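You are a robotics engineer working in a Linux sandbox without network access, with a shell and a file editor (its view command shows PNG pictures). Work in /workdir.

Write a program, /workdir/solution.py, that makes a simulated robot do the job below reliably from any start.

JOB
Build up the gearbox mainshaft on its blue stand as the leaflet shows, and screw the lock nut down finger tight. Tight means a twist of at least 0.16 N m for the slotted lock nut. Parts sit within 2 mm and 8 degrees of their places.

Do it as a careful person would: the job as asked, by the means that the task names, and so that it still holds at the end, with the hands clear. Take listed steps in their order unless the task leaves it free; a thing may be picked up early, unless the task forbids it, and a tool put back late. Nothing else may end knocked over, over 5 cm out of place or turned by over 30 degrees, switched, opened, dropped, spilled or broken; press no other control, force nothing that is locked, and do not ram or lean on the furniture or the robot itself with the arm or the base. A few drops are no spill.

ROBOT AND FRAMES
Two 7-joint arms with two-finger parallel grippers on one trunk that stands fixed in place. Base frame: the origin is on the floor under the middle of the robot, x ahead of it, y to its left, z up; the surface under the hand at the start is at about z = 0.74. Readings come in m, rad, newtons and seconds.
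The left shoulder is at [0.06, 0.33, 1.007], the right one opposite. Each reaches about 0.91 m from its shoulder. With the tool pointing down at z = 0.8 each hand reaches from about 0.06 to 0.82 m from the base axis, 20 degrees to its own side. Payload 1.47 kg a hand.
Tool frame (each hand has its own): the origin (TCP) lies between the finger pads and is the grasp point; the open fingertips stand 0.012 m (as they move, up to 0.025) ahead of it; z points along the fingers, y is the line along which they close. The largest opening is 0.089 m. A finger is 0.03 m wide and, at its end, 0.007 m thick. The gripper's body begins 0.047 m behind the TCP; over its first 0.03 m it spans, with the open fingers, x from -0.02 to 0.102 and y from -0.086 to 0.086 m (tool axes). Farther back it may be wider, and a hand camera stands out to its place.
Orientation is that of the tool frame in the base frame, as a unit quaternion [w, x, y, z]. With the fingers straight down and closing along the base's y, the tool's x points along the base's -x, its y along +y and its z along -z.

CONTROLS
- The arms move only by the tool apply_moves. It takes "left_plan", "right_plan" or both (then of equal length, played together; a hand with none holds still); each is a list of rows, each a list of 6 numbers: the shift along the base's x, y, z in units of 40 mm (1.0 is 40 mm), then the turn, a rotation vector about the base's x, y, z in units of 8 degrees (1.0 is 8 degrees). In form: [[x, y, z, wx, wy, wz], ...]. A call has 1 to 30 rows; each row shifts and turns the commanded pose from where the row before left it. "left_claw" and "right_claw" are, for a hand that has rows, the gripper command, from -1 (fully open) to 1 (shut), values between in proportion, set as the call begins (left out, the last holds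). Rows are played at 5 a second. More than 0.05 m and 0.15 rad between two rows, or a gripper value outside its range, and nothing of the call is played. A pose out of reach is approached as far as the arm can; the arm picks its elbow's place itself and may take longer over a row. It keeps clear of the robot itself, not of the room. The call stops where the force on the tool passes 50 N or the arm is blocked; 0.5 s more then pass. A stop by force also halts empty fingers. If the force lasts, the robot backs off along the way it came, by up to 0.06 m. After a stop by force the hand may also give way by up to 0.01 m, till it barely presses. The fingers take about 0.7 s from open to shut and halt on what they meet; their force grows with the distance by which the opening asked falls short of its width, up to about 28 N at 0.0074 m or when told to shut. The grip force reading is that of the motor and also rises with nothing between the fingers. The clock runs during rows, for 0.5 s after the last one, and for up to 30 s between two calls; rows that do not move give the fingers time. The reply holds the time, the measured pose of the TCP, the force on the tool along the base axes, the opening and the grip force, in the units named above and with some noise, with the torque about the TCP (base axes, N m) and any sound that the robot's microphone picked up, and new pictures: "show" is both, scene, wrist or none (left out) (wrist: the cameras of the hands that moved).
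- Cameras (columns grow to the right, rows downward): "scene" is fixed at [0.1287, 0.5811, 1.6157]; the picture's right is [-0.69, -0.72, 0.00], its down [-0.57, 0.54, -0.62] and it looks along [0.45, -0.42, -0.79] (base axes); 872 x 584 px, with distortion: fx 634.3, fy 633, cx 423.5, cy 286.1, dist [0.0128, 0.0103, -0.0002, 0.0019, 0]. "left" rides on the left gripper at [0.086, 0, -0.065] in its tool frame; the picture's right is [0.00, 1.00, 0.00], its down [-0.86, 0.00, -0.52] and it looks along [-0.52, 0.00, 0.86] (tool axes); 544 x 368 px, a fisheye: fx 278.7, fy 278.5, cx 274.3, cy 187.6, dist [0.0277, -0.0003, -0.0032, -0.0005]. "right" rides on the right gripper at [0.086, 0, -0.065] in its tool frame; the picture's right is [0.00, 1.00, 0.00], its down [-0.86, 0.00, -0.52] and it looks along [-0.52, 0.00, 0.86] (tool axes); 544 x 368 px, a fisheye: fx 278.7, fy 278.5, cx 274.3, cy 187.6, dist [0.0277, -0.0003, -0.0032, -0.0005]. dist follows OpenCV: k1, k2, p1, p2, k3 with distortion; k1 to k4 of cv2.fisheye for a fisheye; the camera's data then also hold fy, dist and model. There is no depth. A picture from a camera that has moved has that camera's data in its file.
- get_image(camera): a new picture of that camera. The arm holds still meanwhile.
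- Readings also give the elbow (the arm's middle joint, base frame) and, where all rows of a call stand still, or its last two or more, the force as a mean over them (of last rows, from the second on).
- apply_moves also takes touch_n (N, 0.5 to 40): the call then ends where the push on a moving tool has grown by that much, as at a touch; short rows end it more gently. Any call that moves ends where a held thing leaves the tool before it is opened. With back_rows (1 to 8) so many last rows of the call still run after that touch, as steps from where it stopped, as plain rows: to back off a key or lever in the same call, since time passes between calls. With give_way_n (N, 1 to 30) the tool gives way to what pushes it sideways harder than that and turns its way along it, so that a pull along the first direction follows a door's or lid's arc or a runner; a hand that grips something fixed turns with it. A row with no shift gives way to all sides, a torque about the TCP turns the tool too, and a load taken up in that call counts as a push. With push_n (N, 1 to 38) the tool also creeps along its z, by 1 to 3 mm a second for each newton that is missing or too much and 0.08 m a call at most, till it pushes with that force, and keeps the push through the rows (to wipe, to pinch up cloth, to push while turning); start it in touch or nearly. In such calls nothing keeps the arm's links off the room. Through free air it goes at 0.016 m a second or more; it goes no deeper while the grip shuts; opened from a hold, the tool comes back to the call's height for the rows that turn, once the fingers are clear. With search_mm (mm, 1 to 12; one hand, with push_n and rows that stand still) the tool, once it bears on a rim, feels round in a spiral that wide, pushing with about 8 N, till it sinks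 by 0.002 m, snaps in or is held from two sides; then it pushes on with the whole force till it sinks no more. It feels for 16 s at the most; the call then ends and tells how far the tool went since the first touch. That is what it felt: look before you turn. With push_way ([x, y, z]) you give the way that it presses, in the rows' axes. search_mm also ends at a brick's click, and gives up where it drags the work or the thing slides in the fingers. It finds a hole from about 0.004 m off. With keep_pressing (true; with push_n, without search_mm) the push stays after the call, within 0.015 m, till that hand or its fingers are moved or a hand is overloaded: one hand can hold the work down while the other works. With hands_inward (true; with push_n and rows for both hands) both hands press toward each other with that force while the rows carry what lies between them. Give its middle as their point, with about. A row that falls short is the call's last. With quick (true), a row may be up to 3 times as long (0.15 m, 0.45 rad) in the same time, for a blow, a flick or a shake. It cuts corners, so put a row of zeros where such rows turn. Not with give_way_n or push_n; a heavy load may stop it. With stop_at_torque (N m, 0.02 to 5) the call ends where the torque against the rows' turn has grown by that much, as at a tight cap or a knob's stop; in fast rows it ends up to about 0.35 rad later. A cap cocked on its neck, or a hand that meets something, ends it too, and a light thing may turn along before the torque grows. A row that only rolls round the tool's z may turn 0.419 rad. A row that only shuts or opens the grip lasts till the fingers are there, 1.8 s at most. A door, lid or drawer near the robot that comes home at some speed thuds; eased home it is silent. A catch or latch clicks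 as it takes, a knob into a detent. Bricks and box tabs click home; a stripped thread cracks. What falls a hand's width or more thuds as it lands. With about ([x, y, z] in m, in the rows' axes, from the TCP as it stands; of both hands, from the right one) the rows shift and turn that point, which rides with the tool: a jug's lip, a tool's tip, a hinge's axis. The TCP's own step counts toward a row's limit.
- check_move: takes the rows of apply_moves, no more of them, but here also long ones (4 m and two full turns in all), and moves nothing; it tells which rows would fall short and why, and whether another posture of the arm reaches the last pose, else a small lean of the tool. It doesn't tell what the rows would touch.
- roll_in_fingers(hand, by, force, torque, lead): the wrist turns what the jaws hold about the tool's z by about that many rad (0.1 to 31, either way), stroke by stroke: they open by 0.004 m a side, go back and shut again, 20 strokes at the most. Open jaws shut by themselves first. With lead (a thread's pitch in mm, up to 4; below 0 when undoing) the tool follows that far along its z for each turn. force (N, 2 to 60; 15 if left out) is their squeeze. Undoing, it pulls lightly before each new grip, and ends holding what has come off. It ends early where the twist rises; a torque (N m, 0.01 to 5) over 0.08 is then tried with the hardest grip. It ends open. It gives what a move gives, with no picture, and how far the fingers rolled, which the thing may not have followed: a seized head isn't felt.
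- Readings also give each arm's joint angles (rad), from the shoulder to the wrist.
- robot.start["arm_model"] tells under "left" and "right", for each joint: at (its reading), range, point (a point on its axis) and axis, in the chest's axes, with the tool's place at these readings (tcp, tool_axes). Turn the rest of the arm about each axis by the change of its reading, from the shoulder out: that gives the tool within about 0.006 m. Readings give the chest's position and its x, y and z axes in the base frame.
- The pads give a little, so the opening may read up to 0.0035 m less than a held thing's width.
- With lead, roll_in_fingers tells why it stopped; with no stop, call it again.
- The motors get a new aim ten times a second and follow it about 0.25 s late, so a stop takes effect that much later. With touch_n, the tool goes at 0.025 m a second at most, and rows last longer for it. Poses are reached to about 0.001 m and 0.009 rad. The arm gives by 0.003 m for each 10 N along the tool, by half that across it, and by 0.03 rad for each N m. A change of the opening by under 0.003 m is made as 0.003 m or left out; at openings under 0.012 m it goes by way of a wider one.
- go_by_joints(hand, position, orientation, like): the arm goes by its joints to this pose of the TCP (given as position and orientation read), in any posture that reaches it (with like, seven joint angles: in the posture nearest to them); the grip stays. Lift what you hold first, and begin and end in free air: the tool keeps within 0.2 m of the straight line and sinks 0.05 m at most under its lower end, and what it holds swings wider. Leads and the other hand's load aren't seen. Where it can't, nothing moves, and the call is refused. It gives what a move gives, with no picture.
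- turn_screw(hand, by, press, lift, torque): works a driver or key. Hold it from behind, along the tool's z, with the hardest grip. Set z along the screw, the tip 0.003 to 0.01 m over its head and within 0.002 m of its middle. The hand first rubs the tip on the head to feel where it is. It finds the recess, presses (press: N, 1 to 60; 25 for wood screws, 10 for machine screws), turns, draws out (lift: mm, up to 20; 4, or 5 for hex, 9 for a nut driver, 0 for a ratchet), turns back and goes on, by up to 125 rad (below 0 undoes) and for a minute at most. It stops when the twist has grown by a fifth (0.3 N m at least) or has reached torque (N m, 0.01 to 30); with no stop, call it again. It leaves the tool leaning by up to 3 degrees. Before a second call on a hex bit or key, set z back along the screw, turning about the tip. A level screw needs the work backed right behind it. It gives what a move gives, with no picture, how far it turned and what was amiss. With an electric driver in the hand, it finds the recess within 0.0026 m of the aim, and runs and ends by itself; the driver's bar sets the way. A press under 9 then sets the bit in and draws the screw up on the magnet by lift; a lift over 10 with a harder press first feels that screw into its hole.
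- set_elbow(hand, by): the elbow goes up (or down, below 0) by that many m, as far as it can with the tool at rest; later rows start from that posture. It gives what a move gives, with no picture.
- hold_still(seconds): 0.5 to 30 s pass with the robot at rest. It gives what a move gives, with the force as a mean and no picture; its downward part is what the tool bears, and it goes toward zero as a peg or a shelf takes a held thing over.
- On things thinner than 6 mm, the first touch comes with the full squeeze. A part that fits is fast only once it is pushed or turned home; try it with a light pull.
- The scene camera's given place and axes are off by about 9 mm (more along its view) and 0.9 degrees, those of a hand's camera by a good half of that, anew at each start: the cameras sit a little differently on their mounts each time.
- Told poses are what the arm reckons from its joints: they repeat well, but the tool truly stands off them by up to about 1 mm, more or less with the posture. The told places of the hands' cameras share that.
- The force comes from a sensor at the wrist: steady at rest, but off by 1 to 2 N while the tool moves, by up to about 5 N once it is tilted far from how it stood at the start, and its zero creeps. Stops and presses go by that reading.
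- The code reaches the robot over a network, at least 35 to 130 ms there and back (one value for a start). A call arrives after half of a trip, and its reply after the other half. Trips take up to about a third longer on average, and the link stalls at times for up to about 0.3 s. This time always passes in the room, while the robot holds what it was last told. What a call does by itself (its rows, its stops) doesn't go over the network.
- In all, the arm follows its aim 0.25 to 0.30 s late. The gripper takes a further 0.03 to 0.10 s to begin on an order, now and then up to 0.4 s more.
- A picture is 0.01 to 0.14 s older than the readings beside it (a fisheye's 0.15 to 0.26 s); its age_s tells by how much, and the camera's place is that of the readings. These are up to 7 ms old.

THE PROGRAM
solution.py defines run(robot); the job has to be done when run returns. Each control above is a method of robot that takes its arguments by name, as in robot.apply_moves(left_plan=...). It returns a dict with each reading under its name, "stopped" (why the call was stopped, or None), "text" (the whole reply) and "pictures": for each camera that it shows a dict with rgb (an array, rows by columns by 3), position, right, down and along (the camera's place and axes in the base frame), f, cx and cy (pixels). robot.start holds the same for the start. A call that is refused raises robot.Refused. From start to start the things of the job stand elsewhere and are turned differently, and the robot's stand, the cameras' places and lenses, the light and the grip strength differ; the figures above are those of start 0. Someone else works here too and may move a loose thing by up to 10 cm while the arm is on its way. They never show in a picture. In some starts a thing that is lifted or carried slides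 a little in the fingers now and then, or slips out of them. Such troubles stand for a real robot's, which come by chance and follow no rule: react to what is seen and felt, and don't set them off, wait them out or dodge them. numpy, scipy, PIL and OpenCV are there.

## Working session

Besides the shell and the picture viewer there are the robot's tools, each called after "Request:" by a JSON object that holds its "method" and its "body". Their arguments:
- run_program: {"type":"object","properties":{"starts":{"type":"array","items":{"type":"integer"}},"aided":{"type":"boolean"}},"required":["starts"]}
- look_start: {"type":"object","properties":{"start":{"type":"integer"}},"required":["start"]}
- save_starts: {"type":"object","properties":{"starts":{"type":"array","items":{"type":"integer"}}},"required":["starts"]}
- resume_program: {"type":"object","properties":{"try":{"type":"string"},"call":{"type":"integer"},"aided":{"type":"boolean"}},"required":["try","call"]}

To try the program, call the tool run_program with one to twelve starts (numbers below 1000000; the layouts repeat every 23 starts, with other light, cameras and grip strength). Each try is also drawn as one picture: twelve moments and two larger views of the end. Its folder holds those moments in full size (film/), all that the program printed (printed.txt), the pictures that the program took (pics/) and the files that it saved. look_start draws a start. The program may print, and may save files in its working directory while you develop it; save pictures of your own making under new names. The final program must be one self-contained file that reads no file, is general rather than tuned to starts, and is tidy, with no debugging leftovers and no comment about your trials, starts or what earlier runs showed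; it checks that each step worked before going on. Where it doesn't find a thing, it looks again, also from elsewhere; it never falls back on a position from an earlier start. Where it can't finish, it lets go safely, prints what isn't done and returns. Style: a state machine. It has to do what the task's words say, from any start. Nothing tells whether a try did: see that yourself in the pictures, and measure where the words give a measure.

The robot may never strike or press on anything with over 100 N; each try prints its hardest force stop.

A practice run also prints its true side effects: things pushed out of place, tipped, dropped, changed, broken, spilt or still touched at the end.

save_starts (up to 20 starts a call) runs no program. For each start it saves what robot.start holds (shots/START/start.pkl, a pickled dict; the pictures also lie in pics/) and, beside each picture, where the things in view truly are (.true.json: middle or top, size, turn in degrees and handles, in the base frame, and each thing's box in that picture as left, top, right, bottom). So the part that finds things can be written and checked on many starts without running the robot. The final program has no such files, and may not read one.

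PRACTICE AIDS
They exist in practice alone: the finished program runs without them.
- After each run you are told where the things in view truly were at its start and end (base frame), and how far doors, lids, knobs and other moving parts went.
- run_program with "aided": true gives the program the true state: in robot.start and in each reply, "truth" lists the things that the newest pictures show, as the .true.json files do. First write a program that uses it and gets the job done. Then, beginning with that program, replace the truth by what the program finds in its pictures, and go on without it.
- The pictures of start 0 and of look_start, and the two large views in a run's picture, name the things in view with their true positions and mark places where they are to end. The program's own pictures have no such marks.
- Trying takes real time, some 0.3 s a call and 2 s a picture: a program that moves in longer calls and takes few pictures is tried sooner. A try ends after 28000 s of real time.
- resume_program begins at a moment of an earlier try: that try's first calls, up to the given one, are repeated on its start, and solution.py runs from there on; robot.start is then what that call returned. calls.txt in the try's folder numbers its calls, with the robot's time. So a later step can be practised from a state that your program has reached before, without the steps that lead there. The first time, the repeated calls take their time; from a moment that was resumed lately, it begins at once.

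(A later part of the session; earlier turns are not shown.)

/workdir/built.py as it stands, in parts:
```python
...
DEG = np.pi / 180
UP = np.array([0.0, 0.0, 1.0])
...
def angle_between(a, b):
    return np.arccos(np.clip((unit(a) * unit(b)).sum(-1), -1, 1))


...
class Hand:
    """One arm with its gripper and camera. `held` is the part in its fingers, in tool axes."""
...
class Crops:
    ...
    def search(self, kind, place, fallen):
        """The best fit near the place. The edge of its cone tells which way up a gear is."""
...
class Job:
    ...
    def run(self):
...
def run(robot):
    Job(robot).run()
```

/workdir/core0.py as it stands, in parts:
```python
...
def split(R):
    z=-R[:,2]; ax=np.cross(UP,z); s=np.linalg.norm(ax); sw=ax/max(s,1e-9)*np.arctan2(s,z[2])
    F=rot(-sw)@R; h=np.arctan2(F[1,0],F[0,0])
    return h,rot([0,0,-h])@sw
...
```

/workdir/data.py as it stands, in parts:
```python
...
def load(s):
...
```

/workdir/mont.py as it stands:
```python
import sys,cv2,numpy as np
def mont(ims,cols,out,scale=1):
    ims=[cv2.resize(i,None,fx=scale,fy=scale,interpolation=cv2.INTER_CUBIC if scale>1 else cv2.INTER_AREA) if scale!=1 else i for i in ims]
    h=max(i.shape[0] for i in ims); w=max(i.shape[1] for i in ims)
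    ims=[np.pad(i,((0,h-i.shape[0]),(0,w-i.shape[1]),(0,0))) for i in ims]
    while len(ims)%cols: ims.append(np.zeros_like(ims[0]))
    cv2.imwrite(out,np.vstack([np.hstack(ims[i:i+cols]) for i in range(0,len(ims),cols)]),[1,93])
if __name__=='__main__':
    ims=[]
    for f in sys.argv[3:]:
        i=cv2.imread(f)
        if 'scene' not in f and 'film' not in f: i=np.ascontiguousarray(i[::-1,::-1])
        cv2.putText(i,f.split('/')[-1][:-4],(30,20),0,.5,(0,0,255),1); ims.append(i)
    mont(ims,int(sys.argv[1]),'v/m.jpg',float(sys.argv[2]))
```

Request:
{"method": "run_program", "body": {"starts": [369,347,350,351,352,355,356,357,360,362,366]}}

```text
start 369: the program ran to its end; ended at 1227 s after 774 calls; force stops 1, the hardest at 50 N; side effects: none; picture: runs/059_start369/film.png
truly, at the start (base frame, m): bronze thrust washer middle [0.609, -0.153, 0.759], turned -99.0 degrees; large needle bearing middle [0.582, 0.005, 0.757], turned 49.0 degrees; large gear middle [0.56, 0.412, 0.761], turned -24.0 degrees; brass synchro ring middle [0.706, -0.078, 0.761], turned -99.0 degrees; splined hub middle [0.526, 0.162, 0.748], turned -155.0 degrees; grooved sleeve middle [0.466, 0.313, 0.758], turned 26.0 degrees; brass synchro ring middle [0.691, -0.167, 0.761], turned -99.0 degrees; small needle bearing middle [0.752, 0.109, 0.752], turned -143.0 degrees; medium gear middle [0.588, 0.282, 0.76], turned 49.0 degrees; black spacer middle [0.711, 0.048, 0.747], turned -92.0 degrees; small gear middle [0.859, 0.371, 0.749], turned -23.0 degrees; ball bearing middle [0.545, 0.074, 0.746], turned -122.0 degrees; steel washer middle [0.476, -0.131, 0.759], turned -99.0 degrees; slotted lock nut middle [0.624, 0.193, 0.751], turned 17.0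 degrees
truly, at the end (base frame, m): large gear middle [0.64, 0.127, 0.8], turned -21.0 degrees; grooved sleeve middle [0.64, 0.127, 0.821], turned 12.0 degrees; brass synchro ring middle [0.64, 0.127, 0.832], turned -123.0 degrees; medium gear middle [0.64, 0.127, 0.841], turned 65.0 degrees; black spacer middle [0.64, 0.127, 0.86], turned 110.0 degrees; small gear middle [0.64, 0.127, 0.877], turned -62.0 degrees; ball bearing middle [0.64, 0.127, 0.892], turned -92.0 degrees; steel washer middle [0.64, 0.127, 0.899], turned -54.0 degrees; slotted lock nut middle [0.64, 0.127, 0.907], turned -54.0 degrees; parts board middle [0.611, 0.345, 0.751], turned -84.0 degrees
bronze thrust washer: -0.3 mm from its seat
large needle bearing: -0.3 mm from its seat
large gear: +0.0 mm from its seat
brass synchro ring: -0.2 mm from its seat
splined hub: -0.1 mm from its seat
grooved sleeve: -0.3 mm from its seat
brass synchro ring: -0.5 mm from its seat
small needle bearing: +0.0 mm from its seat
medium gear: +0.4 mm from its seat
black spacer: +0.1 mm from its seat
small gear: +0.4 mm from its seat
ball bearing: it is not where it was seen
ball bearing: +0.1 mm from its seat
steel washer: -0.4 mm from its seat
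slotted lock nut: +9.9 mm from its seat
slotted lock nut: +1.1 mm from its seat
The mainshaft is built up and the lock nut is tight.

start 347: the program ran to its end; ended at 1335 s after 856 calls; force stops 0; side effects: none; picture: runs/059_start347/film.png
truly, at the start (base frame, m): bronze thrust washer middle [0.617, -0.1, 0.759], turned -100.0 degrees; large needle bearing middle [0.738, 0.16, 0.753], turned -77.0 degrees; large gear middle [0.671, 0.454, 0.761], turned 103.0 degrees; brass synchro ring middle [0.714, -0.026, 0.761], turned -100.0 degrees; splined hub middle [0.526, 0.179, 0.748], turned -88.0 degrees; grooved sleeve middle [0.472, 0.344, 0.756], turned 165.0 degrees; brass synchro ring middle [0.698, -0.115, 0.761], turned -100.0 degrees; small needle bearing middle [0.658, 0.019, 0.76], turned 146.0 degrees; medium gear middle [0.367, 0.38, 0.752], turned 93.0 degrees; black spacer middle [0.616, -0.164, 0.752], turned -1.0 degrees; small gear middle [0.771, 0.469, 0.757], turned -38.0 degrees; ball bearing middle [0.436, 0.143, 0.746], turned -37.0 degrees; steel washer middle [0.484, -0.076, 0.759], turned -100.0 degrees; slotted lock nut middle [0.63, 0.245, 0.746], turned 18.0 degrees
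truly, at the end (base frame, m): large gear middle [0.64, 0.177, 0.8], turned 92.0 degrees; grooved sleeve middle [0.64, 0.177, 0.821], turned -152.0 degrees; brass synchro ring middle [0.64, 0.177, 0.832], turned -115.0 degrees; medium gear middle [0.64, 0.177, 0.841], turned 107.0 degrees; black spacer middle [0.64, 0.177, 0.86], turned 1.0 degrees; small gear middle [0.64, 0.177, 0.877], turned -61.0 degrees; ball bearing middle [0.64, 0.177, 0.892], turned -9.0 degrees; steel washer middle [0.64, 0.177, 0.899], turned -50.0 degrees; slotted lock nut middle [0.64, 0.177, 0.907], turned -2.0 degrees
bronze thrust washer: the bronze thrust washer slipped out of the fingers
bronze thrust washer: -0.4 mm from its seat
large needle bearing: -0.6 mm from its seat
large gear: +0.1 mm from its seat
brass synchro ring: -1.1 mm from its seat
splined hub: -0.3 mm from its seat
grooved sleeve: -0.5 mm from its seat
brass synchro ring: -0.6 mm from its seat
small needle bearing: -0.4 mm from its seat
medium gear: +0.0 mm from its seat
black spacer: -0.1 mm from its seat
small gear: +0.1 mm from its seat
ball bearing: +0.1 mm from its seat
steel washer: -0.2 mm from its seat
slotted lock nut: the slotted lock nut slipped out of the fingers
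slotted lock nut: +9.6 mm from its seat
slotted lock nut: +0.9 mm from its seat
The mainshaft is built up and the lock nut is tight.

start 350: the program ran to its end; ended at 1178 s after 746 calls; force stops 0; side effects: none; picture: runs/059_start350/film.png
truly, at the start (base frame, m): bronze thrust washer middle [0.66, -0.168, 0.759], turned -90.0 degrees; large needle bearing middle [0.397, 0.101, 0.753], turned -140.0 degrees; large gear middle [0.742, 0.253, 0.761], turned 96.0 degrees; brass synchro ring middle [0.743, -0.078, 0.761], turned -90.0 degrees; splined hub middle [0.495, 0.062, 0.748], turned -11.0 degrees; grooved sleeve middle [0.746, 0.158, 0.755], turned 45.0 degrees; brass synchro ring middle [0.743, -0.168, 0.761], turned -90.0 degrees; small needle bearing middle [0.727, 0.032, 0.752], turned 159.0 degrees; medium gear middle [0.61, 0.436, 0.752], turned 169.0 degrees; black spacer middle [0.614, 0.004, 0.747], turned -116.0 degrees; small gear middle [0.412, 0.217, 0.749], turned -125.0 degrees; ball bearing middle [0.748, -0.272, 0.746], turned -47.0 degrees; steel washer middle [0.525, -0.168, 0.759], turned -90.0 degrees; slotted lock nut middle [0.653, 0.246, 0.754], turned 33.0 degrees
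truly, at the end (base frame, m): large gear middle [0.64, 0.077, 0.8], turned 96.0 degrees; grooved sleeve middle [0.64, 0.077, 0.821], turned 51.0 degrees; brass synchro ring middle [0.64, 0.077, 0.832], turned -116.0 degrees; medium gear middle [0.64, 0.077, 0.841], turned 136.0 degrees; black spacer middle [0.64, 0.077, 0.86], turned 92.0 degrees; small gear middle [0.64, 0.077, 0.877], turned -58.0 degrees; ball bearing middle [0.64, 0.077, 0.892], turned -73.0 degrees; steel washer middle [0.64, 0.077, 0.899], turned -69.0 degrees; slotted lock nut middle [0.64, 0.077, 0.907], turned 45.0 degrees
bronze thrust washer: +0.2 mm from its seat
large needle bearing: -0.2 mm from its seat
large gear: +0.0 mm from its seat
brass synchro ring: -0.7 mm from its seat
splined hub: +0.0 mm from its seat
grooved sleeve: -0.6 mm from its seat
brass synchro ring: -0.5 mm from its seat
small needle bearing: -0.1 mm from its seat
medium gear: +0.1 mm from its seat
black spacer: +0.2 mm from its seat
small gear: +0.5 mm from its seat
ball bearing: +0.6 mm from its seat
steel washer: +0.4 mm from its seat
slotted lock nut: +10.1 mm from its seat
slotted lock nut: +1.3 mm from its seat
The mainshaft is built up and the lock nut is tight.

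start 351: the program ran to its end; ended at 1136 s after 736 calls; force stops 0; side effects: none; picture: runs/059_start351/film.png
truly, at the start (base frame, m): bronze thrust washer middle [0.612, -0.171, 0.759], turned -92.0 degrees; large needle bearing middle [0.703, -0.276, 0.753], turned -24.0 degrees; large gear middle [0.674, 0.334, 0.761], turned 69.0 degrees; brass synchro ring middle [0.697, -0.084, 0.761], turned -92.0 degrees; splined hub middle [0.622, 0.462, 0.748], turned 164.0 degrees; grooved sleeve middle [0.527, 0.058, 0.75], turned 33.0 degrees; brass synchro ring middle [0.695, -0.174, 0.761], turned -92.0 degrees; small needle bearing middle [0.559, -0.049, 0.76], turned 72.0 degrees; medium gear middle [0.578, 0.309, 0.76], turned 36.0 degrees; black spacer middle [0.746, 0.132, 0.747], turned -103.0 degrees; small gear middle [0.627, 0.17, 0.755], turned 130.0 degrees; ball bearing middle [0.755, 0.049, 0.746], turned 57.0 degrees; steel washer middle [0.477, -0.167, 0.759], turned -92.0 degrees; slotted lock nut middle [0.468, 0.18, 0.746], turned 143.0 degrees
truly, at the end (base frame, m): large gear middle [0.64, 0.077, 0.8], turned 50.0 degrees; grooved sleeve middle [0.64, 0.077, 0.821], turned 50.0 degrees; brass synchro ring middle [0.64, 0.077, 0.832], turned -115.0 degrees; medium gear middle [0.64, 0.077, 0.841], turned 41.0 degrees; black spacer middle [0.64, 0.077, 0.86], turned -95.0 degrees; small gear middle [0.64, 0.077, 0.877], turned -179.0 degrees; ball bearing middle [0.64, 0.077, 0.892], turned 84.0 degrees; steel washer middle [0.64, 0.077, 0.899], turned -65.0 degrees; slotted lock nut middle [0.64, 0.077, 0.907], turned -140.0 degrees
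bronze thrust washer: -0.5 mm from its seat
large needle bearing: -0.7 mm from its seat
large gear: -0.5 mm from its seat
brass synchro ring: -0.8 mm from its seat
splined hub: -0.4 mm from its seat
grooved sleeve: -1.0 mm from its seat
brass synchro ring: -0.7 mm from its seat
small needle bearing: -0.5 mm from its seat
medium gear: -0.2 mm from its seat
black spacer: -0.6 mm from its seat
small gear: -0.1 mm from its seat
ball bearing: +0.0 mm from its seat
steel washer: -0.4 mm from its seat
slotted lock nut: +9.4 mm from its seat
slotted lock nut: +0.7 mm from its seat
The mainshaft is built up and the lock nut is tight.

start 352: the program ran to its end; ended at 1236 s after 796 calls; force stops 0; side effects: none; picture: runs/059_start352/film.png
truly, at the start (base frame, m): bronze thrust washer middle [0.676, -0.086, 0.759], turned -88.0 degrees; large needle bearing middle [0.63, -0.154, 0.757], turned 173.0 degrees; large gear middle [0.706, 0.538, 0.758], turned 66.0 degrees; brass synchro ring middle [0.755, 0.007, 0.761], turned -88.0 degrees; splined hub middle [0.751, 0.228, 0.748], turned -39.0 degrees; grooved sleeve middle [0.645, 0.247, 0.757], turned -84.0 degrees; brass synchro ring middle [0.759, -0.083, 0.761], turned -88.0 degrees; small needle bearing middle [0.553, 0.122, 0.752], turned -164.0 degrees; medium gear middle [0.578, 0.396, 0.76], turned 77.0 degrees; black spacer middle [0.343, 0.065, 0.747], turned -150.0 degrees; small gear middle [0.536, 0.2, 0.749], turned -29.0 degrees; ball bearing middle [0.442, 0.154, 0.746], turned -7.0 degrees; steel washer middle [0.541, -0.091, 0.759], turned -88.0 degrees; slotted lock nut middle [0.727, 0.159, 0.746], turned 76.0 degrees
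truly, at the end (base frame, m): large gear middle [0.64, 0.177, 0.8], turned -101.0 degrees; grooved sleeve middle [0.64, 0.177, 0.821], turned -88.0 degrees; brass synchro ring middle [0.64, 0.178, 0.832], turned -126.0 degrees; medium gear middle [0.64, 0.177, 0.841], turned 77.0 degrees; black spacer middle [0.64, 0.177, 0.86], turned -103.0 degrees; small gear middle [0.64, 0.177, 0.877], turned -2.0 degrees; ball bearing middle [0.64, 0.177, 0.892], turned 36.0 degrees; steel washer middle [0.64, 0.177, 0.899], turned -52.0 degrees; slotted lock nut middle [0.64, 0.177, 0.907], turned 79.0 degrees; parts board middle [0.553, 0.416, 0.751], turned -79.0 degrees
bronze thrust washer: it is not where it was seen
bronze thrust washer: -0.2 mm from its seat
large needle bearing: -0.6 mm from its seat
large gear: -0.3 mm from its seat
brass synchro ring: -0.2 mm from its seat
splined hub: -0.0 mm from its seat
grooved sleeve: -0.4 mm from its seat
brass synchro ring: -0.0 mm from its seat
small needle bearing: -0.1 mm from its seat
medium gear: -0.1 mm from its seat
black spacer: -0.1 mm from its seat
small gear: +0.2 mm from its seat
ball bearing: +0.4 mm from its seat
steel washer: +0.3 mm from its seat
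slotted lock nut: +10.1 mm from its seat
slotted lock nut: +1.0 mm from its seat
The mainshaft is built up and the lock nut is tight.

start 355: the program ran to its end; ended at 1229 s after 805 calls; force stops 0; side effects: none; picture: runs/059_start355/film.png
truly, at the start (base frame, m): bronze thrust washer middle [0.61, -0.115, 0.759], turned -98.0 degrees; large needle bearing middle [0.657, 0.086, 0.753], turned 95.0 degrees; large gear middle [0.846, 0.46, 0.753], turned 85.0 degrees; brass synchro ring middle [0.704, -0.037, 0.761], turned -98.0 degrees; splined hub middle [0.61, 0.285, 0.756], turned -176.0 degrees; grooved sleeve middle [0.617, 0.384, 0.758], turned -34.0 degrees; brass synchro ring middle [0.692, -0.126, 0.761], turned -98.0 degrees; small needle bearing middle [0.438, 0.117, 0.752], turned 99.0 degrees; medium gear middle [0.576, 0.166, 0.757], turned 75.0 degrees; black spacer middle [0.808, -0.164, 0.747], turned 159.0 degrees; small gear middle [0.434, 0.351, 0.749], turned 34.0 degrees; ball bearing middle [0.773, 0.126, 0.746], turned 95.0 degrees; steel washer middle [0.476, -0.096, 0.759], turned -98.0 degrees; slotted lock nut middle [0.536, 0.432, 0.754], turned 15.0 degrees; parts board middle [0.591, -0.067, 0.751], turned -98.0 degrees
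truly, at the end (base frame, m): large gear middle [0.64, 0.177, 0.8], turned 21.0 degrees; grooved sleeve middle [0.64, 0.177, 0.821], turned -12.0 degrees; brass synchro ring middle [0.64, 0.177, 0.832], turned -107.0 degrees; medium gear middle [0.64, 0.177, 0.841], turned -44.0 degrees; black spacer middle [0.64, 0.177, 0.86], turned -134.0 degrees; small gear middle [0.64, 0.177, 0.877], turned 58.0 degrees; ball bearing middle [0.64, 0.177, 0.892], turned -24.0 degrees; steel washer middle [0.64, 0.178, 0.899], turned -51.0 degrees; slotted lock nut middle [0.64, 0.177, 0.907], turned 11.0 degrees
bronze thrust washer: -0.1 mm from its seat
large needle bearing: -0.8 mm from its seat
large gear: -0.3 mm from its seat
brass synchro ring: -0.5 mm from its seat
splined hub: -0.1 mm from its seat
grooved sleeve: it is not where it was seen
grooved sleeve: -0.7 mm from its seat
brass synchro ring: -0.8 mm from its seat
small needle bearing: -0.2 mm from its seat
medium gear: -0.1 mm from its seat
black spacer: -0.2 mm from its seat
small gear: +0.2 mm from its seat
ball bearing: +0.1 mm from its seat
steel washer: -0.1 mm from its seat
slotted lock nut: +9.7 mm from its seat
slotted lock nut: +0.8 mm from its seat
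The mainshaft is built up and the lock nut is tight.

start 356: the program ran to its end; ended at 1288 s after 812 calls; force stops 0; side effects: none; picture: runs/059_start356/film.png
truly, at the start (base frame, m): bronze thrust washer middle [0.673, -0.165, 0.759], turned -90.0 degrees; large needle bearing middle [0.564, 0.061, 0.756], turned -94.0 degrees; large gear middle [0.747, 0.056, 0.753], turned -180.0 degrees; brass synchro ring middle [0.756, -0.075, 0.761], turned -90.0 degrees; splined hub middle [0.624, 0.242, 0.756], turned 135.0 degrees; grooved sleeve middle [0.57, 0.453, 0.75], turned -53.0 degrees; brass synchro ring middle [0.756, -0.165, 0.761], turned -90.0 degrees; small needle bearing middle [0.535, -0.013, 0.756], turned -128.0 degrees; medium gear middle [0.52, 0.291, 0.76], turned -122.0 degrees; black spacer middle [0.531, 0.09, 0.747], turned -113.0 degrees; small gear middle [0.459, 0.04, 0.749], turned -94.0 degrees; ball bearing middle [0.411, -0.132, 0.746], turned -80.0 degrees; steel washer middle [0.538, -0.165, 0.759], turned -90.0 degrees; slotted lock nut middle [0.509, 0.148, 0.754], turned -170.0 degrees
truly, at the end (base frame, m): large gear middle [0.64, 0.077, 0.8], turned -164.0 degrees; grooved sleeve middle [0.64, 0.077, 0.821], turned -88.0 degrees; brass synchro ring middle [0.64, 0.077, 0.832], turned -157.0 degrees; medium gear middle [0.64, 0.077, 0.841], turned -119.0 degrees; black spacer middle [0.64, 0.077, 0.86], turned -95.0 degrees; small gear middle [0.64, 0.077, 0.877], turned -60.0 degrees; ball bearing middle [0.64, 0.077, 0.892], turned 0.0 degrees; steel washer middle [0.64, 0.077, 0.899], turned -81.0 degrees; slotted lock nut middle [0.64, 0.077, 0.907], turned -121.0 degrees
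bronze thrust washer: it has moved
bronze thrust washer: -0.7 mm from its seat
large needle bearing: -0.5 mm from its seat
large gear: -0.2 mm from its seat
brass synchro ring: -0.7 mm from its seat
splined hub: -0.3 mm from its seat
grooved sleeve: -0.7 mm from its seat
brass synchro ring: -0.5 mm from its seat
small needle bearing: -0.6 mm from its seat
medium gear: -0.1 mm from its seat
black spacer: -0.1 mm from its seat
small gear: +0.1 mm from its seat
ball bearing: +0.1 mm from its seat
steel washer: -0.3 mm from its seat
slotted lock nut: +9.6 mm from its seat
slotted lock nut: +0.7 mm from its seat
The mainshaft is built up and the lock nut is tight.

start 357: the program ran to its end; ended at 1218 s after 788 calls; force stops 0; side effects: none; picture: runs/059_start357/film.png
truly, at the start (base frame, m): bronze thrust washer middle [0.665, -0.023, 0.759], turned -88.0 degrees; large needle bearing middle [0.609, -0.087, 0.758], turned -117.0 degrees; large gear middle [0.762, 0.446, 0.761], turned 97.0 degrees; brass synchro ring middle [0.744, 0.07, 0.761], turned -88.0 degrees; splined hub middle [0.65, 0.31, 0.753], turned 26.0 degrees; grooved sleeve middle [0.724, 0.585, 0.75], turned -55.0 degrees; brass synchro ring middle [0.748, -0.02, 0.761], turned -88.0 degrees; small needle bearing middle [0.462, 0.2, 0.752], turned -125.0 degrees; medium gear middle [0.497, 0.545, 0.753], turned -47.0 degrees; black spacer middle [0.526, 0.261, 0.747], turned -104.0 degrees; small gear middle [0.567, 0.352, 0.757], turned 101.0 degrees; ball bearing middle [0.744, 0.2, 0.746], turned 115.0 degrees; steel washer middle [0.53, -0.029, 0.759], turned -88.0 degrees; slotted lock nut middle [0.452, 0.311, 0.746], turned 27.0 degrees
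truly, at the end (base frame, m): large gear middle [0.641, 0.227, 0.8], turned 68.0 degrees; grooved sleeve middle [0.64, 0.227, 0.821], turned -110.0 degrees; brass synchro ring middle [0.64, 0.227, 0.832], turned 135.0 degrees; medium gear middle [0.64, 0.227, 0.841], turned -114.0 degrees; black spacer middle [0.64, 0.227, 0.86], turned -106.0 degrees; small gear middle [0.64, 0.227, 0.877], turned 122.0 degrees; ball bearing middle [0.64, 0.227, 0.892], turned -23.0 degrees; steel washer middle [0.64, 0.227, 0.899], turned -44.0 degrees; slotted lock nut middle [0.64, 0.227, 0.907], turned 44.0 degrees
bronze thrust washer: -0.0 mm from its seat
large needle bearing: -0.5 mm from its seat
large gear: -0.2 mm from its seat
brass synchro ring: -0.4 mm from its seat
splined hub: -0.0 mm from its seat
grooved sleeve: it is not where it was seen
grooved sleeve: -0.5 mm from its seat
brass synchro ring: +0.1 mm from its seat
small needle bearing: -0.5 mm from its seat
medium gear: +0.1 mm from its seat
black spacer: -0.0 mm from its seat
small gear: +0.0 mm from its seat
ball bearing: +0.2 mm from its seat
steel washer: +0.1 mm from its seat
slotted lock nut: +9.7 mm from its seat
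slotted lock nut: +0.8 mm from its seat
The mainshaft is built up and the lock nut is tight.

start 360: the program ran to its end; ended at 1317 s after 897 calls; force stops 0; side effects: none; picture: runs/059_start360/film.png
truly, at the start (base frame, m): bronze thrust washer middle [0.652, -0.161, 0.759], turned -90.0 degrees; large needle bearing middle [0.686, -0.254, 0.753], turned 9.0 degrees; large gear middle [0.732, 0.444, 0.753], turned -30.0 degrees; brass synchro ring middle [0.736, -0.071, 0.761], turned -90.0 degrees; splined hub middle [0.41, 0.072, 0.748], turned -47.0 degrees; grooved sleeve middle [0.624, 0.225, 0.758], turned 38.0 degrees; brass synchro ring middle [0.735, -0.161, 0.761], turned -90.0 degrees; small needle bearing middle [0.517, -0.272, 0.752], turned -171.0 degrees; medium gear middle [0.398, 0.175, 0.752], turned -2.0 degrees; black spacer middle [0.587, 0.136, 0.753], turned -157.0 degrees; small gear middle [0.477, 0.373, 0.755], turned -171.0 degrees; ball bearing middle [0.755, 0.115, 0.746], turned -3.0 degrees; steel washer middle [0.517, -0.159, 0.759], turned -90.0 degrees; slotted lock nut middle [0.53, 0.045, 0.746], turned -88.0 degrees
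truly, at the end (base frame, m): large gear middle [0.64, 0.077, 0.8], turned -85.0 degrees; grooved sleeve middle [0.64, 0.077, 0.821], turned 50.0 degrees; brass synchro ring middle [0.64, 0.077, 0.832], turned -168.0 degrees; medium gear middle [0.64, 0.077, 0.841], turned 53.0 degrees; black spacer middle [0.64, 0.077, 0.86], turned 180.0 degrees; small gear middle [0.64, 0.077, 0.877], turned -178.0 degrees; ball bearing middle [0.64, 0.077, 0.892], turned 32.0 degrees; steel washer middle [0.64, 0.077, 0.899], turned -58.0 degrees; slotted lock nut middle [0.64, 0.077, 0.907], turned -78.0 degrees
bronze thrust washer: +0.1 mm from its seat
large needle bearing: -0.6 mm from its seat
large gear: -0.2 mm from its seat
brass synchro ring: -0.2 mm from its seat
splined hub: -0.1 mm from its seat
grooved sleeve: -0.8 mm from its seat
brass synchro ring: -0.9 mm from its seat
small needle bearing: -0.5 mm from its seat
medium gear: the medium gear slipped out of the fingers
medium gear: +0.0 mm from its seat
black spacer: the black spacer slipped out of the fingers
black spacer: -0.0 mm from its seat
small gear: +0.1 mm from its seat
ball bearing: +0.1 mm from its seat
steel washer: -0.1 mm from its seat
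slotted lock nut: +9.9 mm from its seat
slotted lock nut: +0.8 mm from its seat
The mainshaft is built up and the lock nut is tight.

start 362: the program ran to its end; ended at 1264 s after 812 calls; force stops 0; side effects: none; picture: runs/059_start362/film.png
truly, at the start (base frame, m): bronze thrust washer middle [0.66, -0.068, 0.759], turned -90.0 degrees; large needle bearing middle [0.508, 0.149, 0.753], turned 169.0 degrees; large gear middle [0.621, 0.564, 0.753], turned -18.0 degrees; brass synchro ring middle [0.743, 0.022, 0.761], turned -90.0 degrees; splined hub middle [0.427, 0.356, 0.748], turned -155.0 degrees; grooved sleeve middle [0.532, 0.374, 0.758], turned 43.0 degrees; brass synchro ring middle [0.743, -0.068, 0.761], turned -90.0 degrees; small needle bearing middle [0.567, 0.113, 0.752], turned -165.0 degrees; medium gear middle [0.756, 0.168, 0.752], turned 144.0 degrees; black spacer middle [0.713, -0.161, 0.747], turned -35.0 degrees; small gear middle [0.425, 0.159, 0.749], turned -66.0 degrees; ball bearing middle [0.653, 0.078, 0.752], turned 99.0 degrees; steel washer middle [0.525, -0.068, 0.759], turned -90.0 degrees; slotted lock nut middle [0.545, 0.235, 0.746], turned -17.0 degrees
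truly, at the end (base frame, m): large gear middle [0.64, 0.177, 0.8], turned -91.0 degrees; grooved sleeve middle [0.64, 0.177, 0.821], turned 52.0 degrees; brass synchro ring middle [0.64, 0.177, 0.832], turned 151.0 degrees; medium gear middle [0.64, 0.177, 0.841], turned 144.0 degrees; black spacer middle [0.64, 0.177, 0.86], turned -52.0 degrees; small gear middle [0.64, 0.177, 0.877], turned 2.0 degrees; ball bearing middle [0.64, 0.177, 0.892], turned -35.0 degrees; steel washer middle [0.64, 0.177, 0.899], turned -41.0 degrees; slotted lock nut middle [0.64, 0.177, 0.907], turned -8.0 degrees; parts board middle [0.635, 0.377, 0.751], turned -90.0 degrees
bronze thrust washer: -0.1 mm from its seat
large needle bearing: -0.5 mm from its seat
large gear: -0.5 mm from its seat
brass synchro ring: -0.4 mm from its seat
splined hub: -0.0 mm from its seat
grooved sleeve: it has moved
grooved sleeve: -0.6 mm from its seat
brass synchro ring: -0.4 mm from its seat
small needle bearing: -0.3 mm from its seat
medium gear: -0.2 mm from its seat
black spacer: +0.0 mm from its seat
small gear: +0.1 mm from its seat
ball bearing: +0.0 mm from its seat
steel washer: +0.1 mm from its seat
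slotted lock nut: +9.8 mm from its seat
slotted lock nut: +0.7 mm from its seat
The mainshaft is built up and the lock nut is tight.

start 366: the program ran to its end; ended at 1125 s after 766 calls; force stops 1, the hardest at 50 N; side effects: none; picture: runs/059_start366/film.png
truly, at the start (base frame, m): bronze thrust washer middle [0.664, -0.208, 0.759], turned -94.0 degrees; large needle bearing middle [0.437, 0.055, 0.753], turned -126.0 degrees; large gear middle [0.599, 0.273, 0.761], turned -125.0 degrees; brass synchro ring middle [0.752, -0.123, 0.761], turned -94.0 degrees; splined hub middle [0.521, 0.383, 0.756], turned 18.0 degrees; grooved sleeve middle [0.705, 0.06, 0.756], turned 169.0 degrees; brass synchro ring middle [0.747, -0.213, 0.761], turned -94.0 degrees; small needle bearing middle [0.443, -0.056, 0.752], turned -4.0 degrees; medium gear middle [0.538, 0.123, 0.752], turned 124.0 degrees; black spacer middle [0.573, -0.148, 0.755], turned 146.0 degrees; small gear middle [0.496, 0.285, 0.757], turned -2.0 degrees; ball bearing middle [0.584, 0.003, 0.746], turned -49.0 degrees; steel washer middle [0.529, -0.199, 0.759], turned -94.0 degrees; slotted lock nut middle [0.679, 0.377, 0.746], turned 114.0 degrees; parts board middle [0.503, 0.292, 0.751], turned -104.0 degrees
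truly, at the end (base frame, m): large gear middle [0.641, 0.077, 0.8], turned -134.0 degrees; brass synchro ring middle [0.64, 0.077, 0.81], turned -179.0 degrees; splined hub middle [0.64, 0.077, 0.821], turned 62.0 degrees; grooved sleeve middle [0.643, 0.069, 0.834], turned 173.0 degrees; brass synchro ring middle [0.645, 0.07, 0.848], turned -128.0 degrees; small needle bearing middle [0.443, -0.056, 0.752], turned -4.0 degrees; medium gear middle [0.538, 0.123, 0.752], turned 124.0 degrees; black spacer middle [0.573, -0.148, 0.755], turned 146.0 degrees; small gear middle [0.496, 0.285, 0.757], turned -2.0 degrees; ball bearing middle [0.584, 0.003, 0.746], turned -49.0 degrees; steel washer middle [0.529, -0.199, 0.759], turned -94.0 degrees; slotted lock nut middle [0.679, 0.377, 0.746], turned 114.0 degrees; parts board middle [0.503, 0.292, 0.751], turned -104.0 degrees
bronze thrust washer: -0.4 mm from its seat
large needle bearing: -0.1 mm from its seat
large gear: -0.2 mm from its seat
brass synchro ring: -0.3 mm from its seat
splined hub: +0.2 mm from its seat
grooved sleeve: the grooved sleeve slipped out of the fingers
grooved sleeve: +10.8 mm from its seat
grooved sleeve: the fingers did not close on it
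grooved sleeve: +11.5 mm from its seat
grooved sleeve: the grooved sleeve slipped out of the fingers
grooved sleeve: -3.6 mm from its seat
brass synchro ring: it is not where it was seen
brass synchro ring: +20.0 mm from its seat
brass synchro ring: the fingers did not close on it
brass synchro ring: +11.9 mm from its seat
brass synchro ring: the brass synchro ring slipped out of the fingers
brass synchro ring: +12.5 mm from its seat
brass synchro ring: the fingers did not close on it
brass synchro ring: +17.3 mm from its seat
brass synchro ring: the fingers did not close on it
brass synchro ring: +16.7 mm from its seat
brass synchro ring: the fingers did not close on it
Not done: brass synchro ring, small needle bearing, medium gear, black spacer, small gear, ball bearing, steel washer, slotted lock nut
```

```bash
cd /workdir && python3 - <<'E'
import glob,re,json,subprocess,numpy as np
L=[l.split() for l in open('runs/059_start366/calls.txt')]
t=0;out=[];n=0
for l in L:
    d=float(l[1])-t;t=float(l[1]); n+=l[3]=='get_image'
    out.append(f"{l[0]}a{d:.1f}" if l[3][0]=='a' else f'P{n}' if l[3]=='get_image' else '' if l[3][0]=='h' else f'{l[0]}>' if l[3][0]=='g' else l[0]+l[3])
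print(' '.join(o for o in out[280:430] if o))
fs=sorted(glob.glob('runs/059_start366/pics/*left.png'),key=lambda f:int(re.search(r'(\d+)_left',f).group(1)))
for i in range(34,46): print(i,fs[i][-13:],json.load(open(fs[i][:-4]+'.json'))['position'])
subprocess.run(['python3','mont.py','3','0.9',*fs[37:46]])
E
```

```text
281a1.2 282a1.6 283a1.4 284> P37 287> P38 290a2.1 291> 292a1.3 293a0.8 294a1.1 295a2.4 296a1.2 297a1.2 298a1.2 299a5.0 300a1.0 301a0.8 302a1.4 303> 304> 305> 306> 307> P39 310> P40 313> P41 316> 317> P42 320> 321> P43 324> 325> P44 328> 329> P45 332> 333> P46 336> P47 339> 340> 341> P48 344> P49 347> P50 350> P51 353> 354> P52 357a15.1 358> 359> 360> P53 363> 364> P54 367a1.4 368> 369> P55 372a1.2 373> 374a1.0 375a2.0 376a1.6 377a2.2 378a1.2 379a1.7 380> 381> 382> 383> 384> 385> 386> P56 389> P57 392> P58 395> 396> P59 399> 400> P60 403> 404> P61 407> 408> P62 411> 412> P63 415> P64 418> 419> 420> 421> P65 424> P66 427> P67 430>
34 /280_left.png [0.6035, 0.4296, 0.9192]
35 /284_left.png [0.5202, 0.3844, 0.9388]
36 /298_left.png [0.6397, 0.078, 1.0652]
37 /322_left.png [0.6562, 0.1422, 0.921]
38 /325_left.png [0.7854, 0.1073, 0.9209]
39 /346_left.png [0.5371, 0.322, 1.0793]
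40 /349_left.png [0.4587, 0.5204, 1.0796]
41 /352_left.png [0.6367, 0.5216, 1.0797]
42 /357_left.png [0.7776, 0.5004, 1.0795]
43 /361_left.png [0.6374, 0.2612, 1.0798]
44 /365_left.png [0.7575, 0.32, 1.0793]
45 /369_left.png [0.4577, 0.3198, 1.0792]
```

View /workdir/v/m.jpg

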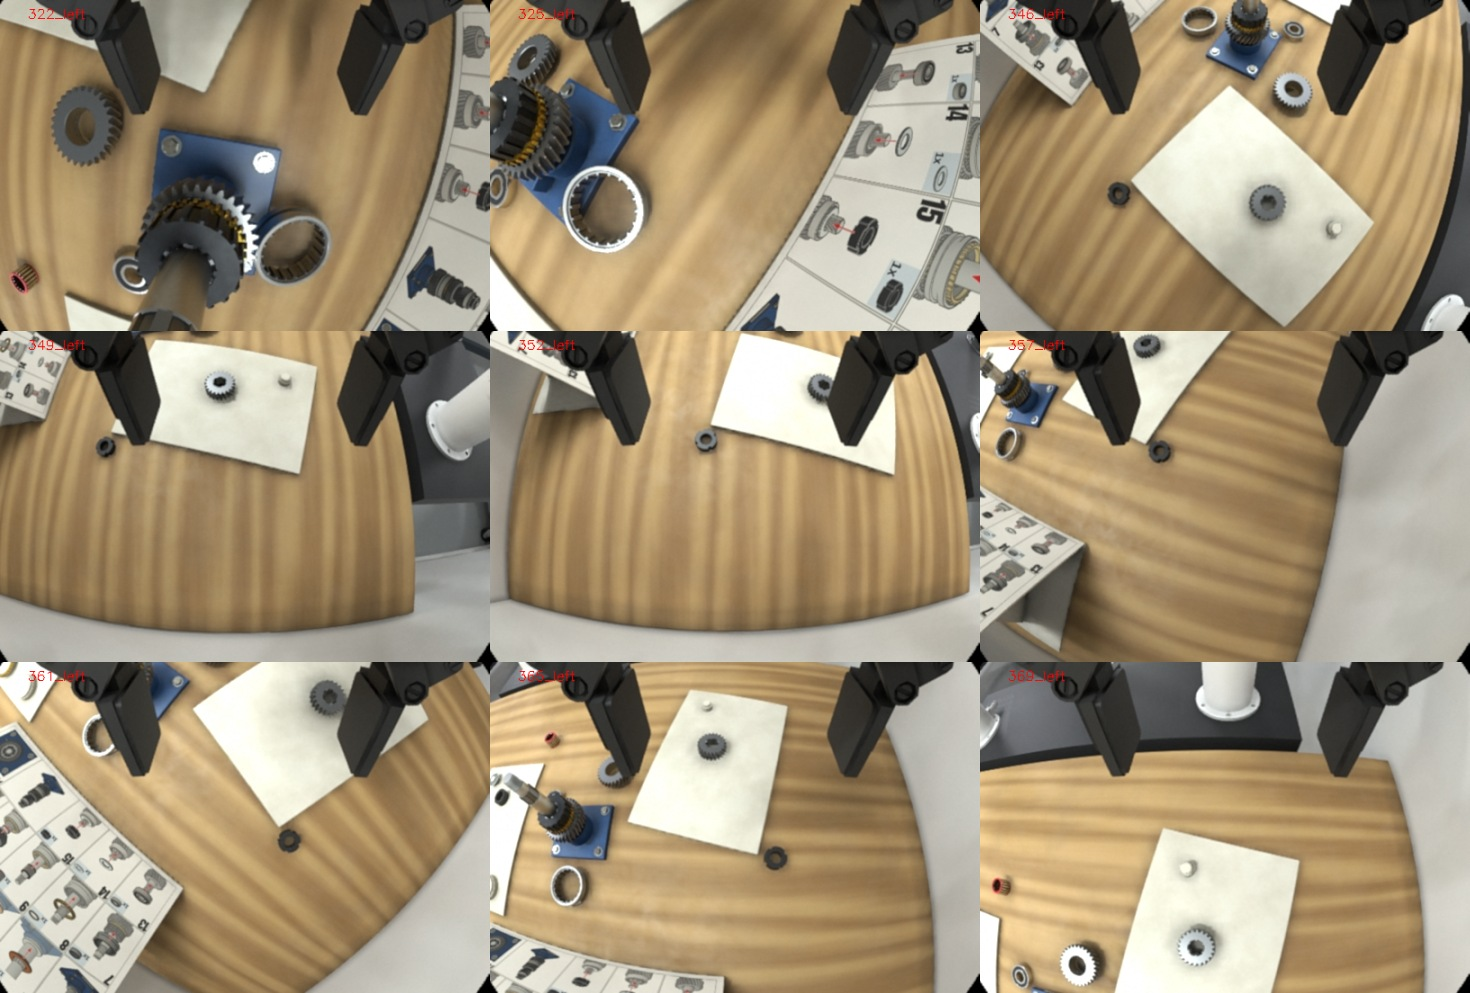

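```bash
cd /workdir && python3 - <<'E'
import glob,re,json,subprocess,numpy as np
L=[l.split() for l in open('runs/059_start366/calls.txt')]
t=0;out=[];n=0
for l in L:
    d=float(l[1])-t;t=float(l[1]); n+=l[3]=='get_image'
    out.append(f"{l[0]}a{d:.1f}" if l[3][0]=='a' else f'P{n}' if l[3]=='get_image' else '' if l[3][0]=='h' else f'{l[0]}>' if l[3][0]=='g' else l[0]+l[3])
print(' '.join(o for o in out[430:] if o))
fs=sorted(glob.glob('runs/059_start366/pics/*left.png'),key=lambda f:int(re.search(r'(\d+)_left',f).group(1)))
for i in range(69,len(fs)): print(i,fs[i][-13:],json.load(open(fs[i][:-4]+'.json'))['position'],end='; ')
subprocess.run(['python3','mont.py','3','0.9',*fs[72:81]])
E
```

```text
P68 433> 434> P69 437a15.8 438> 439> P70 442> 443> 444> P71 447a2.3 448> 449> 450> 451> P72 454a1.3 455> 456a1.0 457a0.8 458a1.8 459a1.7 460a2.0 461> 462> 463> 464> 465a1.2 P73 468a0.9 469a0.8 470a0.8 471a5.2 472a1.0 473a1.8 474a1.8 475a1.9 476a1.8 477a1.8 478a2.3 479a1.6 480a1.2 481a0.9 482a1.8 483a0.8 484a0.8 485a1.2 486a1.5 487a1.2 488a1.6 489a1.8 490a1.0 491a0.8 492a1.6 493a1.7 494a1.0 495a1.6 496> 497a0.8 498a1.0 499a0.8 500a0.8 501a1.0 502a5.1 503a1.2 504a0.8 505a1.0 506a1.0 507a0.8 508a1.6 509a1.7 510a1.0 P74 513a0.9 514a0.8 515a1.1 516a1.1 517a2.0 518a1.8 519a1.8 520a1.8 521a1.4 522a1.6 523a0.8 524> 525a0.8 526a1.0 527a1.0 528a5.1 529a1.8 530a1.3 531a0.8 532a1.4 533a1.2 534> 535> P75 538a1.6 539> P76 542a1.1 543a1.0 544> 545> 546> 547> 548> 549> P77 552> P78 555> P79 558> 559> P80 562> 563> P81 566> 567> P82 570> 571> P83 574> 575> P84 578> P85 581> 582> 583> P86 586> P87 589> P88 592> P89 595> 596> P90 599a11.6 600> P91 603a1.7 604> 605> P92 608a1.1 609> 610a1.0 611a2.1 612a1.5 613a2.0 614> 615> 616> 617> 618> 619a1.2 P93 622a1.2 P94 625a1.2 626a0.9 627a4.2 628a1.1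 629a1.8 630a1.8 631a1.8 632a1.8 633a16.8 634a1.8 635a1.8 636a1.8 637a1.8 638a16.8 639a1.8 640a1.8 641a1.8 642a1.9 643a1.8 644a1.8 645a1.8 646a16.7 647a0.8 648a0.8 P95 651a1.0 652a1.2 653a1.1 654a1.8 655a1.8 656a1.8 657a1.8 658a1.7 659a16.8 660a0.8 661a1.6 662a1.6 P96 665a1.3 666a1.3 667a1.1 668a1.8 669a1.7 670a1.8 671a1.8 672a1.9 673a1.8 674a1.8 675a1.8 676a16.8 677a1.4 678a1.0 679a0.8 680a1.0 681a1.0 682a1.7 683a1.2 684a1.2 685a0.8 686a1.0 687a1.0 688a0.8 689a0.8 690a1.3 691a1.8 692a1.0 693a1.4 694> 695a0.7 696a1.3 697a1.0 698a4.2 699a1.3 700a1.1 701a1.0 702a1.0 703a1.0 704a0.8 705a0.8 706a1.2 707a1.7 708a1.0 709a1.0 P97 712a1.8 713a1.4 714a1.4 715a0.8 716> 717a0.8 718a1.2 719a0.8 720a1.0 721a4.3 722a1.2 723a1.2 724a1.1 725a0.9 726a1.3 727a0.9 728a0.8 729a0.8 730a1.2 731a1.5 732a1.6 733a1.5 734a0.8 735> 736a0.8 737a1.2 738a0.8 739a1.0 740a4.2 741a1.3 742a0.8 743a1.2 744a1.0 745a1.2 746a1.7 747a1.7 748a1.4 749a0.7 750> 751a0.8 752a1.9 753a1.0 754a4.4 755a1.2 756a0.8 757a1.0 758a1.0 759a0.8 760a1.2 761a1.9 762a1.9 763a1.4 764a0.8 765> 766>
69 /479_left.png [0.4825, -0.0302, 1.0791]; 70 /484_left.png [0.7038, 0.142, 0.9157]; 71 /489_left.png [0.6698, 0.0138, 0.916]; 72 /497_left.png [0.7498, 0.0787, 0.9286]; 73 /511_left.png [0.6329, 0.1184, 1.0571]; 74 /558_left.png [0.6375, 0.0961, 0.9596]; 75 /584_left.png [0.6651, -0.1656, 0.9229]; 76 /588_left.png [0.7342, -0.1941, 0.9413]; 77 /598_left.png [0.5778, 0.324, 1.0794]; 78 /601_left.png [0.4979, 0.525, 1.0795]; 79 /604_left.png [0.6774, 0.5238, 1.0795]; 80 /609_left.png [0.8185, 0.5042, 1.0793]; 81 /613_left.png [0.6785, 0.2648, 1.0791]; 82 /617_left.png [0.7983, 0.3239, 1.0793]; 83 /621_left.png [0.4992, 0.3237, 1.0789]; 84 /625_left.png [0.4176, 0.1638, 1.079]; 85 /628_left.png [0.6381, 0.1439, 1.0792]; 86 /633_left.png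 [0.7385, 0.0637, 1.079]; 87 /636_left.png [0.7582, -0.0755, 1.0795]; 88 /639_left.png [0.658, -0.1765, 1.08]; 89 /642_left.png [0.4981, -0.1756, 1.0798]; 90 /647_left.png [0.4974, 0.0246, 1.0799]; 91 /651_left.png [0.6645, -0.1644, 0.9231]; 92 /656_left.png [0.7321, -0.1936, 0.9416]; 93 /670_left.png [0.6361, 0.0979, 1.057]; 94 /673_left.png [0.6063, 0.0972, 1.0718]; 95 /701_left.png [0.6318, 0.1071, 0.982]; 96 /716_left.png [0.6231, 0.1049, 0.9837]; 97 /764_left.png [0.636, 0.1057, 0.9747]; 
```

View /workdir/v/m.jpg

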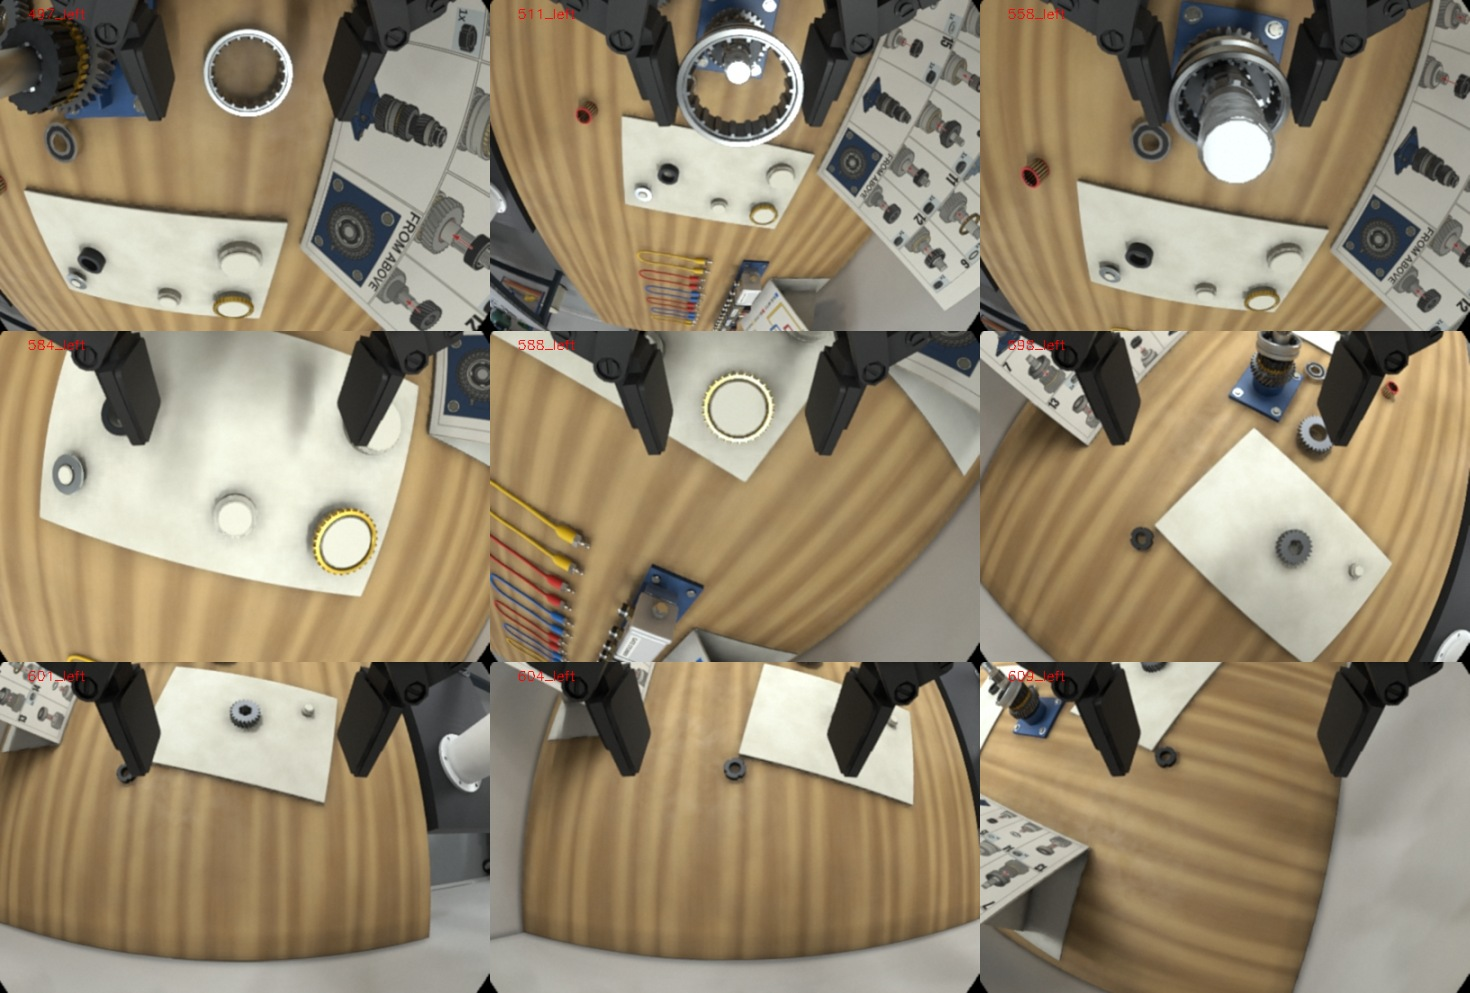

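```bash
cd /workdir && cat > solution.py <<'E'
import sys; sys.path.insert(0,'/workdir')
from built import *
np.set_printoptions(precision=4,suppress=True)
def run(robot):
    h=Hand(robot,'left'); s=robot.start
    r=robot.get_image(camera="left"); t=[t for t in r["truth"] if "sleeve" in t["name"]][0]
    print(s["stopped"],h.p,'w',h.width,'lean',angle_between(h.R[:,2],-UP)/DEG,'y',h.R[:,1],s["left_contact_force"],t,'in tool',h.R.T@(t['centre']-h.p))
E
```

```text
(no output)
```

Request:
{"method": "resume_program", "body": {"try": "059_start366", "call": 470, "aided": true}}

```text
start 366: the program ran to its end; ended at 649 s after 1 calls; force stops 0; side effects: ms sleeve is still touched; picture: runs/060_start366/film.png
truly, at the start (base frame, m): bronze thrust washer middle [0.664, -0.208, 0.759], turned -94.0 degrees; large needle bearing middle [0.437, 0.055, 0.753], turned -126.0 degrees; large gear middle [0.599, 0.273, 0.761], turned -125.0 degrees; brass synchro ring middle [0.752, -0.123, 0.761], turned -94.0 degrees; splined hub middle [0.521, 0.383, 0.756], turned 18.0 degrees; grooved sleeve middle [0.705, 0.06, 0.756], turned 169.0 degrees; brass synchro ring middle [0.747, -0.213, 0.761], turned -94.0 degrees; small needle bearing middle [0.443, -0.056, 0.752], turned -4.0 degrees; medium gear middle [0.538, 0.123, 0.752], turned 124.0 degrees; black spacer middle [0.573, -0.148, 0.755], turned 146.0 degrees; small gear middle [0.496, 0.285, 0.757], turned -2.0 degrees; ball bearing middle [0.584, 0.003, 0.746], turned -49.0 degrees; steel washer middle [0.529, -0.199, 0.759], turned -94.0 degrees; slotted lock nut middle [0.679, 0.377, 0.746], turned 114.0 degrees; parts board middle [0.503, 0.292, 0.751], turned -104.0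 degrees
truly, at the end (base frame, m): large gear middle [0.641, 0.077, 0.8], turned -134.0 degrees; brass synchro ring middle [0.64, 0.077, 0.81], turned -179.0 degrees; splined hub middle [0.64, 0.077, 0.821], turned 59.0 degrees; grooved sleeve middle [0.641, 0.074, 0.939], turned 173.0 degrees; brass synchro ring middle [0.747, -0.213, 0.761], turned -94.0 degrees; small needle bearing middle [0.443, -0.056, 0.752], turned -4.0 degrees; medium gear middle [0.538, 0.123, 0.752], turned 124.0 degrees; black spacer middle [0.573, -0.148, 0.755], turned 146.0 degrees; small gear middle [0.496, 0.285, 0.757], turned -2.0 degrees; ball bearing middle [0.584, 0.003, 0.746], turned -49.0 degrees; steel washer middle [0.529, -0.199, 0.759], turned -94.0 degrees; slotted lock nut middle [0.679, 0.377, 0.746], turned 114.0 degrees; leaflet middle [0.923, 0.091, 0.873], turned -93.0 degrees; parts board middle [0.503, 0.292, 0.751], turned -104.0 degrees; parts board middle [0.642, -0.161, 0.751], turned -94.0 degrees
None [0.6388 0.0863 0.9534] w 0.0598 lean 68.2387432022777 y [-0.9836 -0.1805 -0.0002] [0.2, -0.2, -1.5] {'name': 'grooved sleeve', 'centre': [0.641, 0.074, 0.939], 'size': [0.06, 0.059, 0.021], 'yaw': 173.0, 'tilt': 0, 'foot_top_z': [0.928, 0.949]} in tool [-0.0087  0.0001  0.0169]
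```

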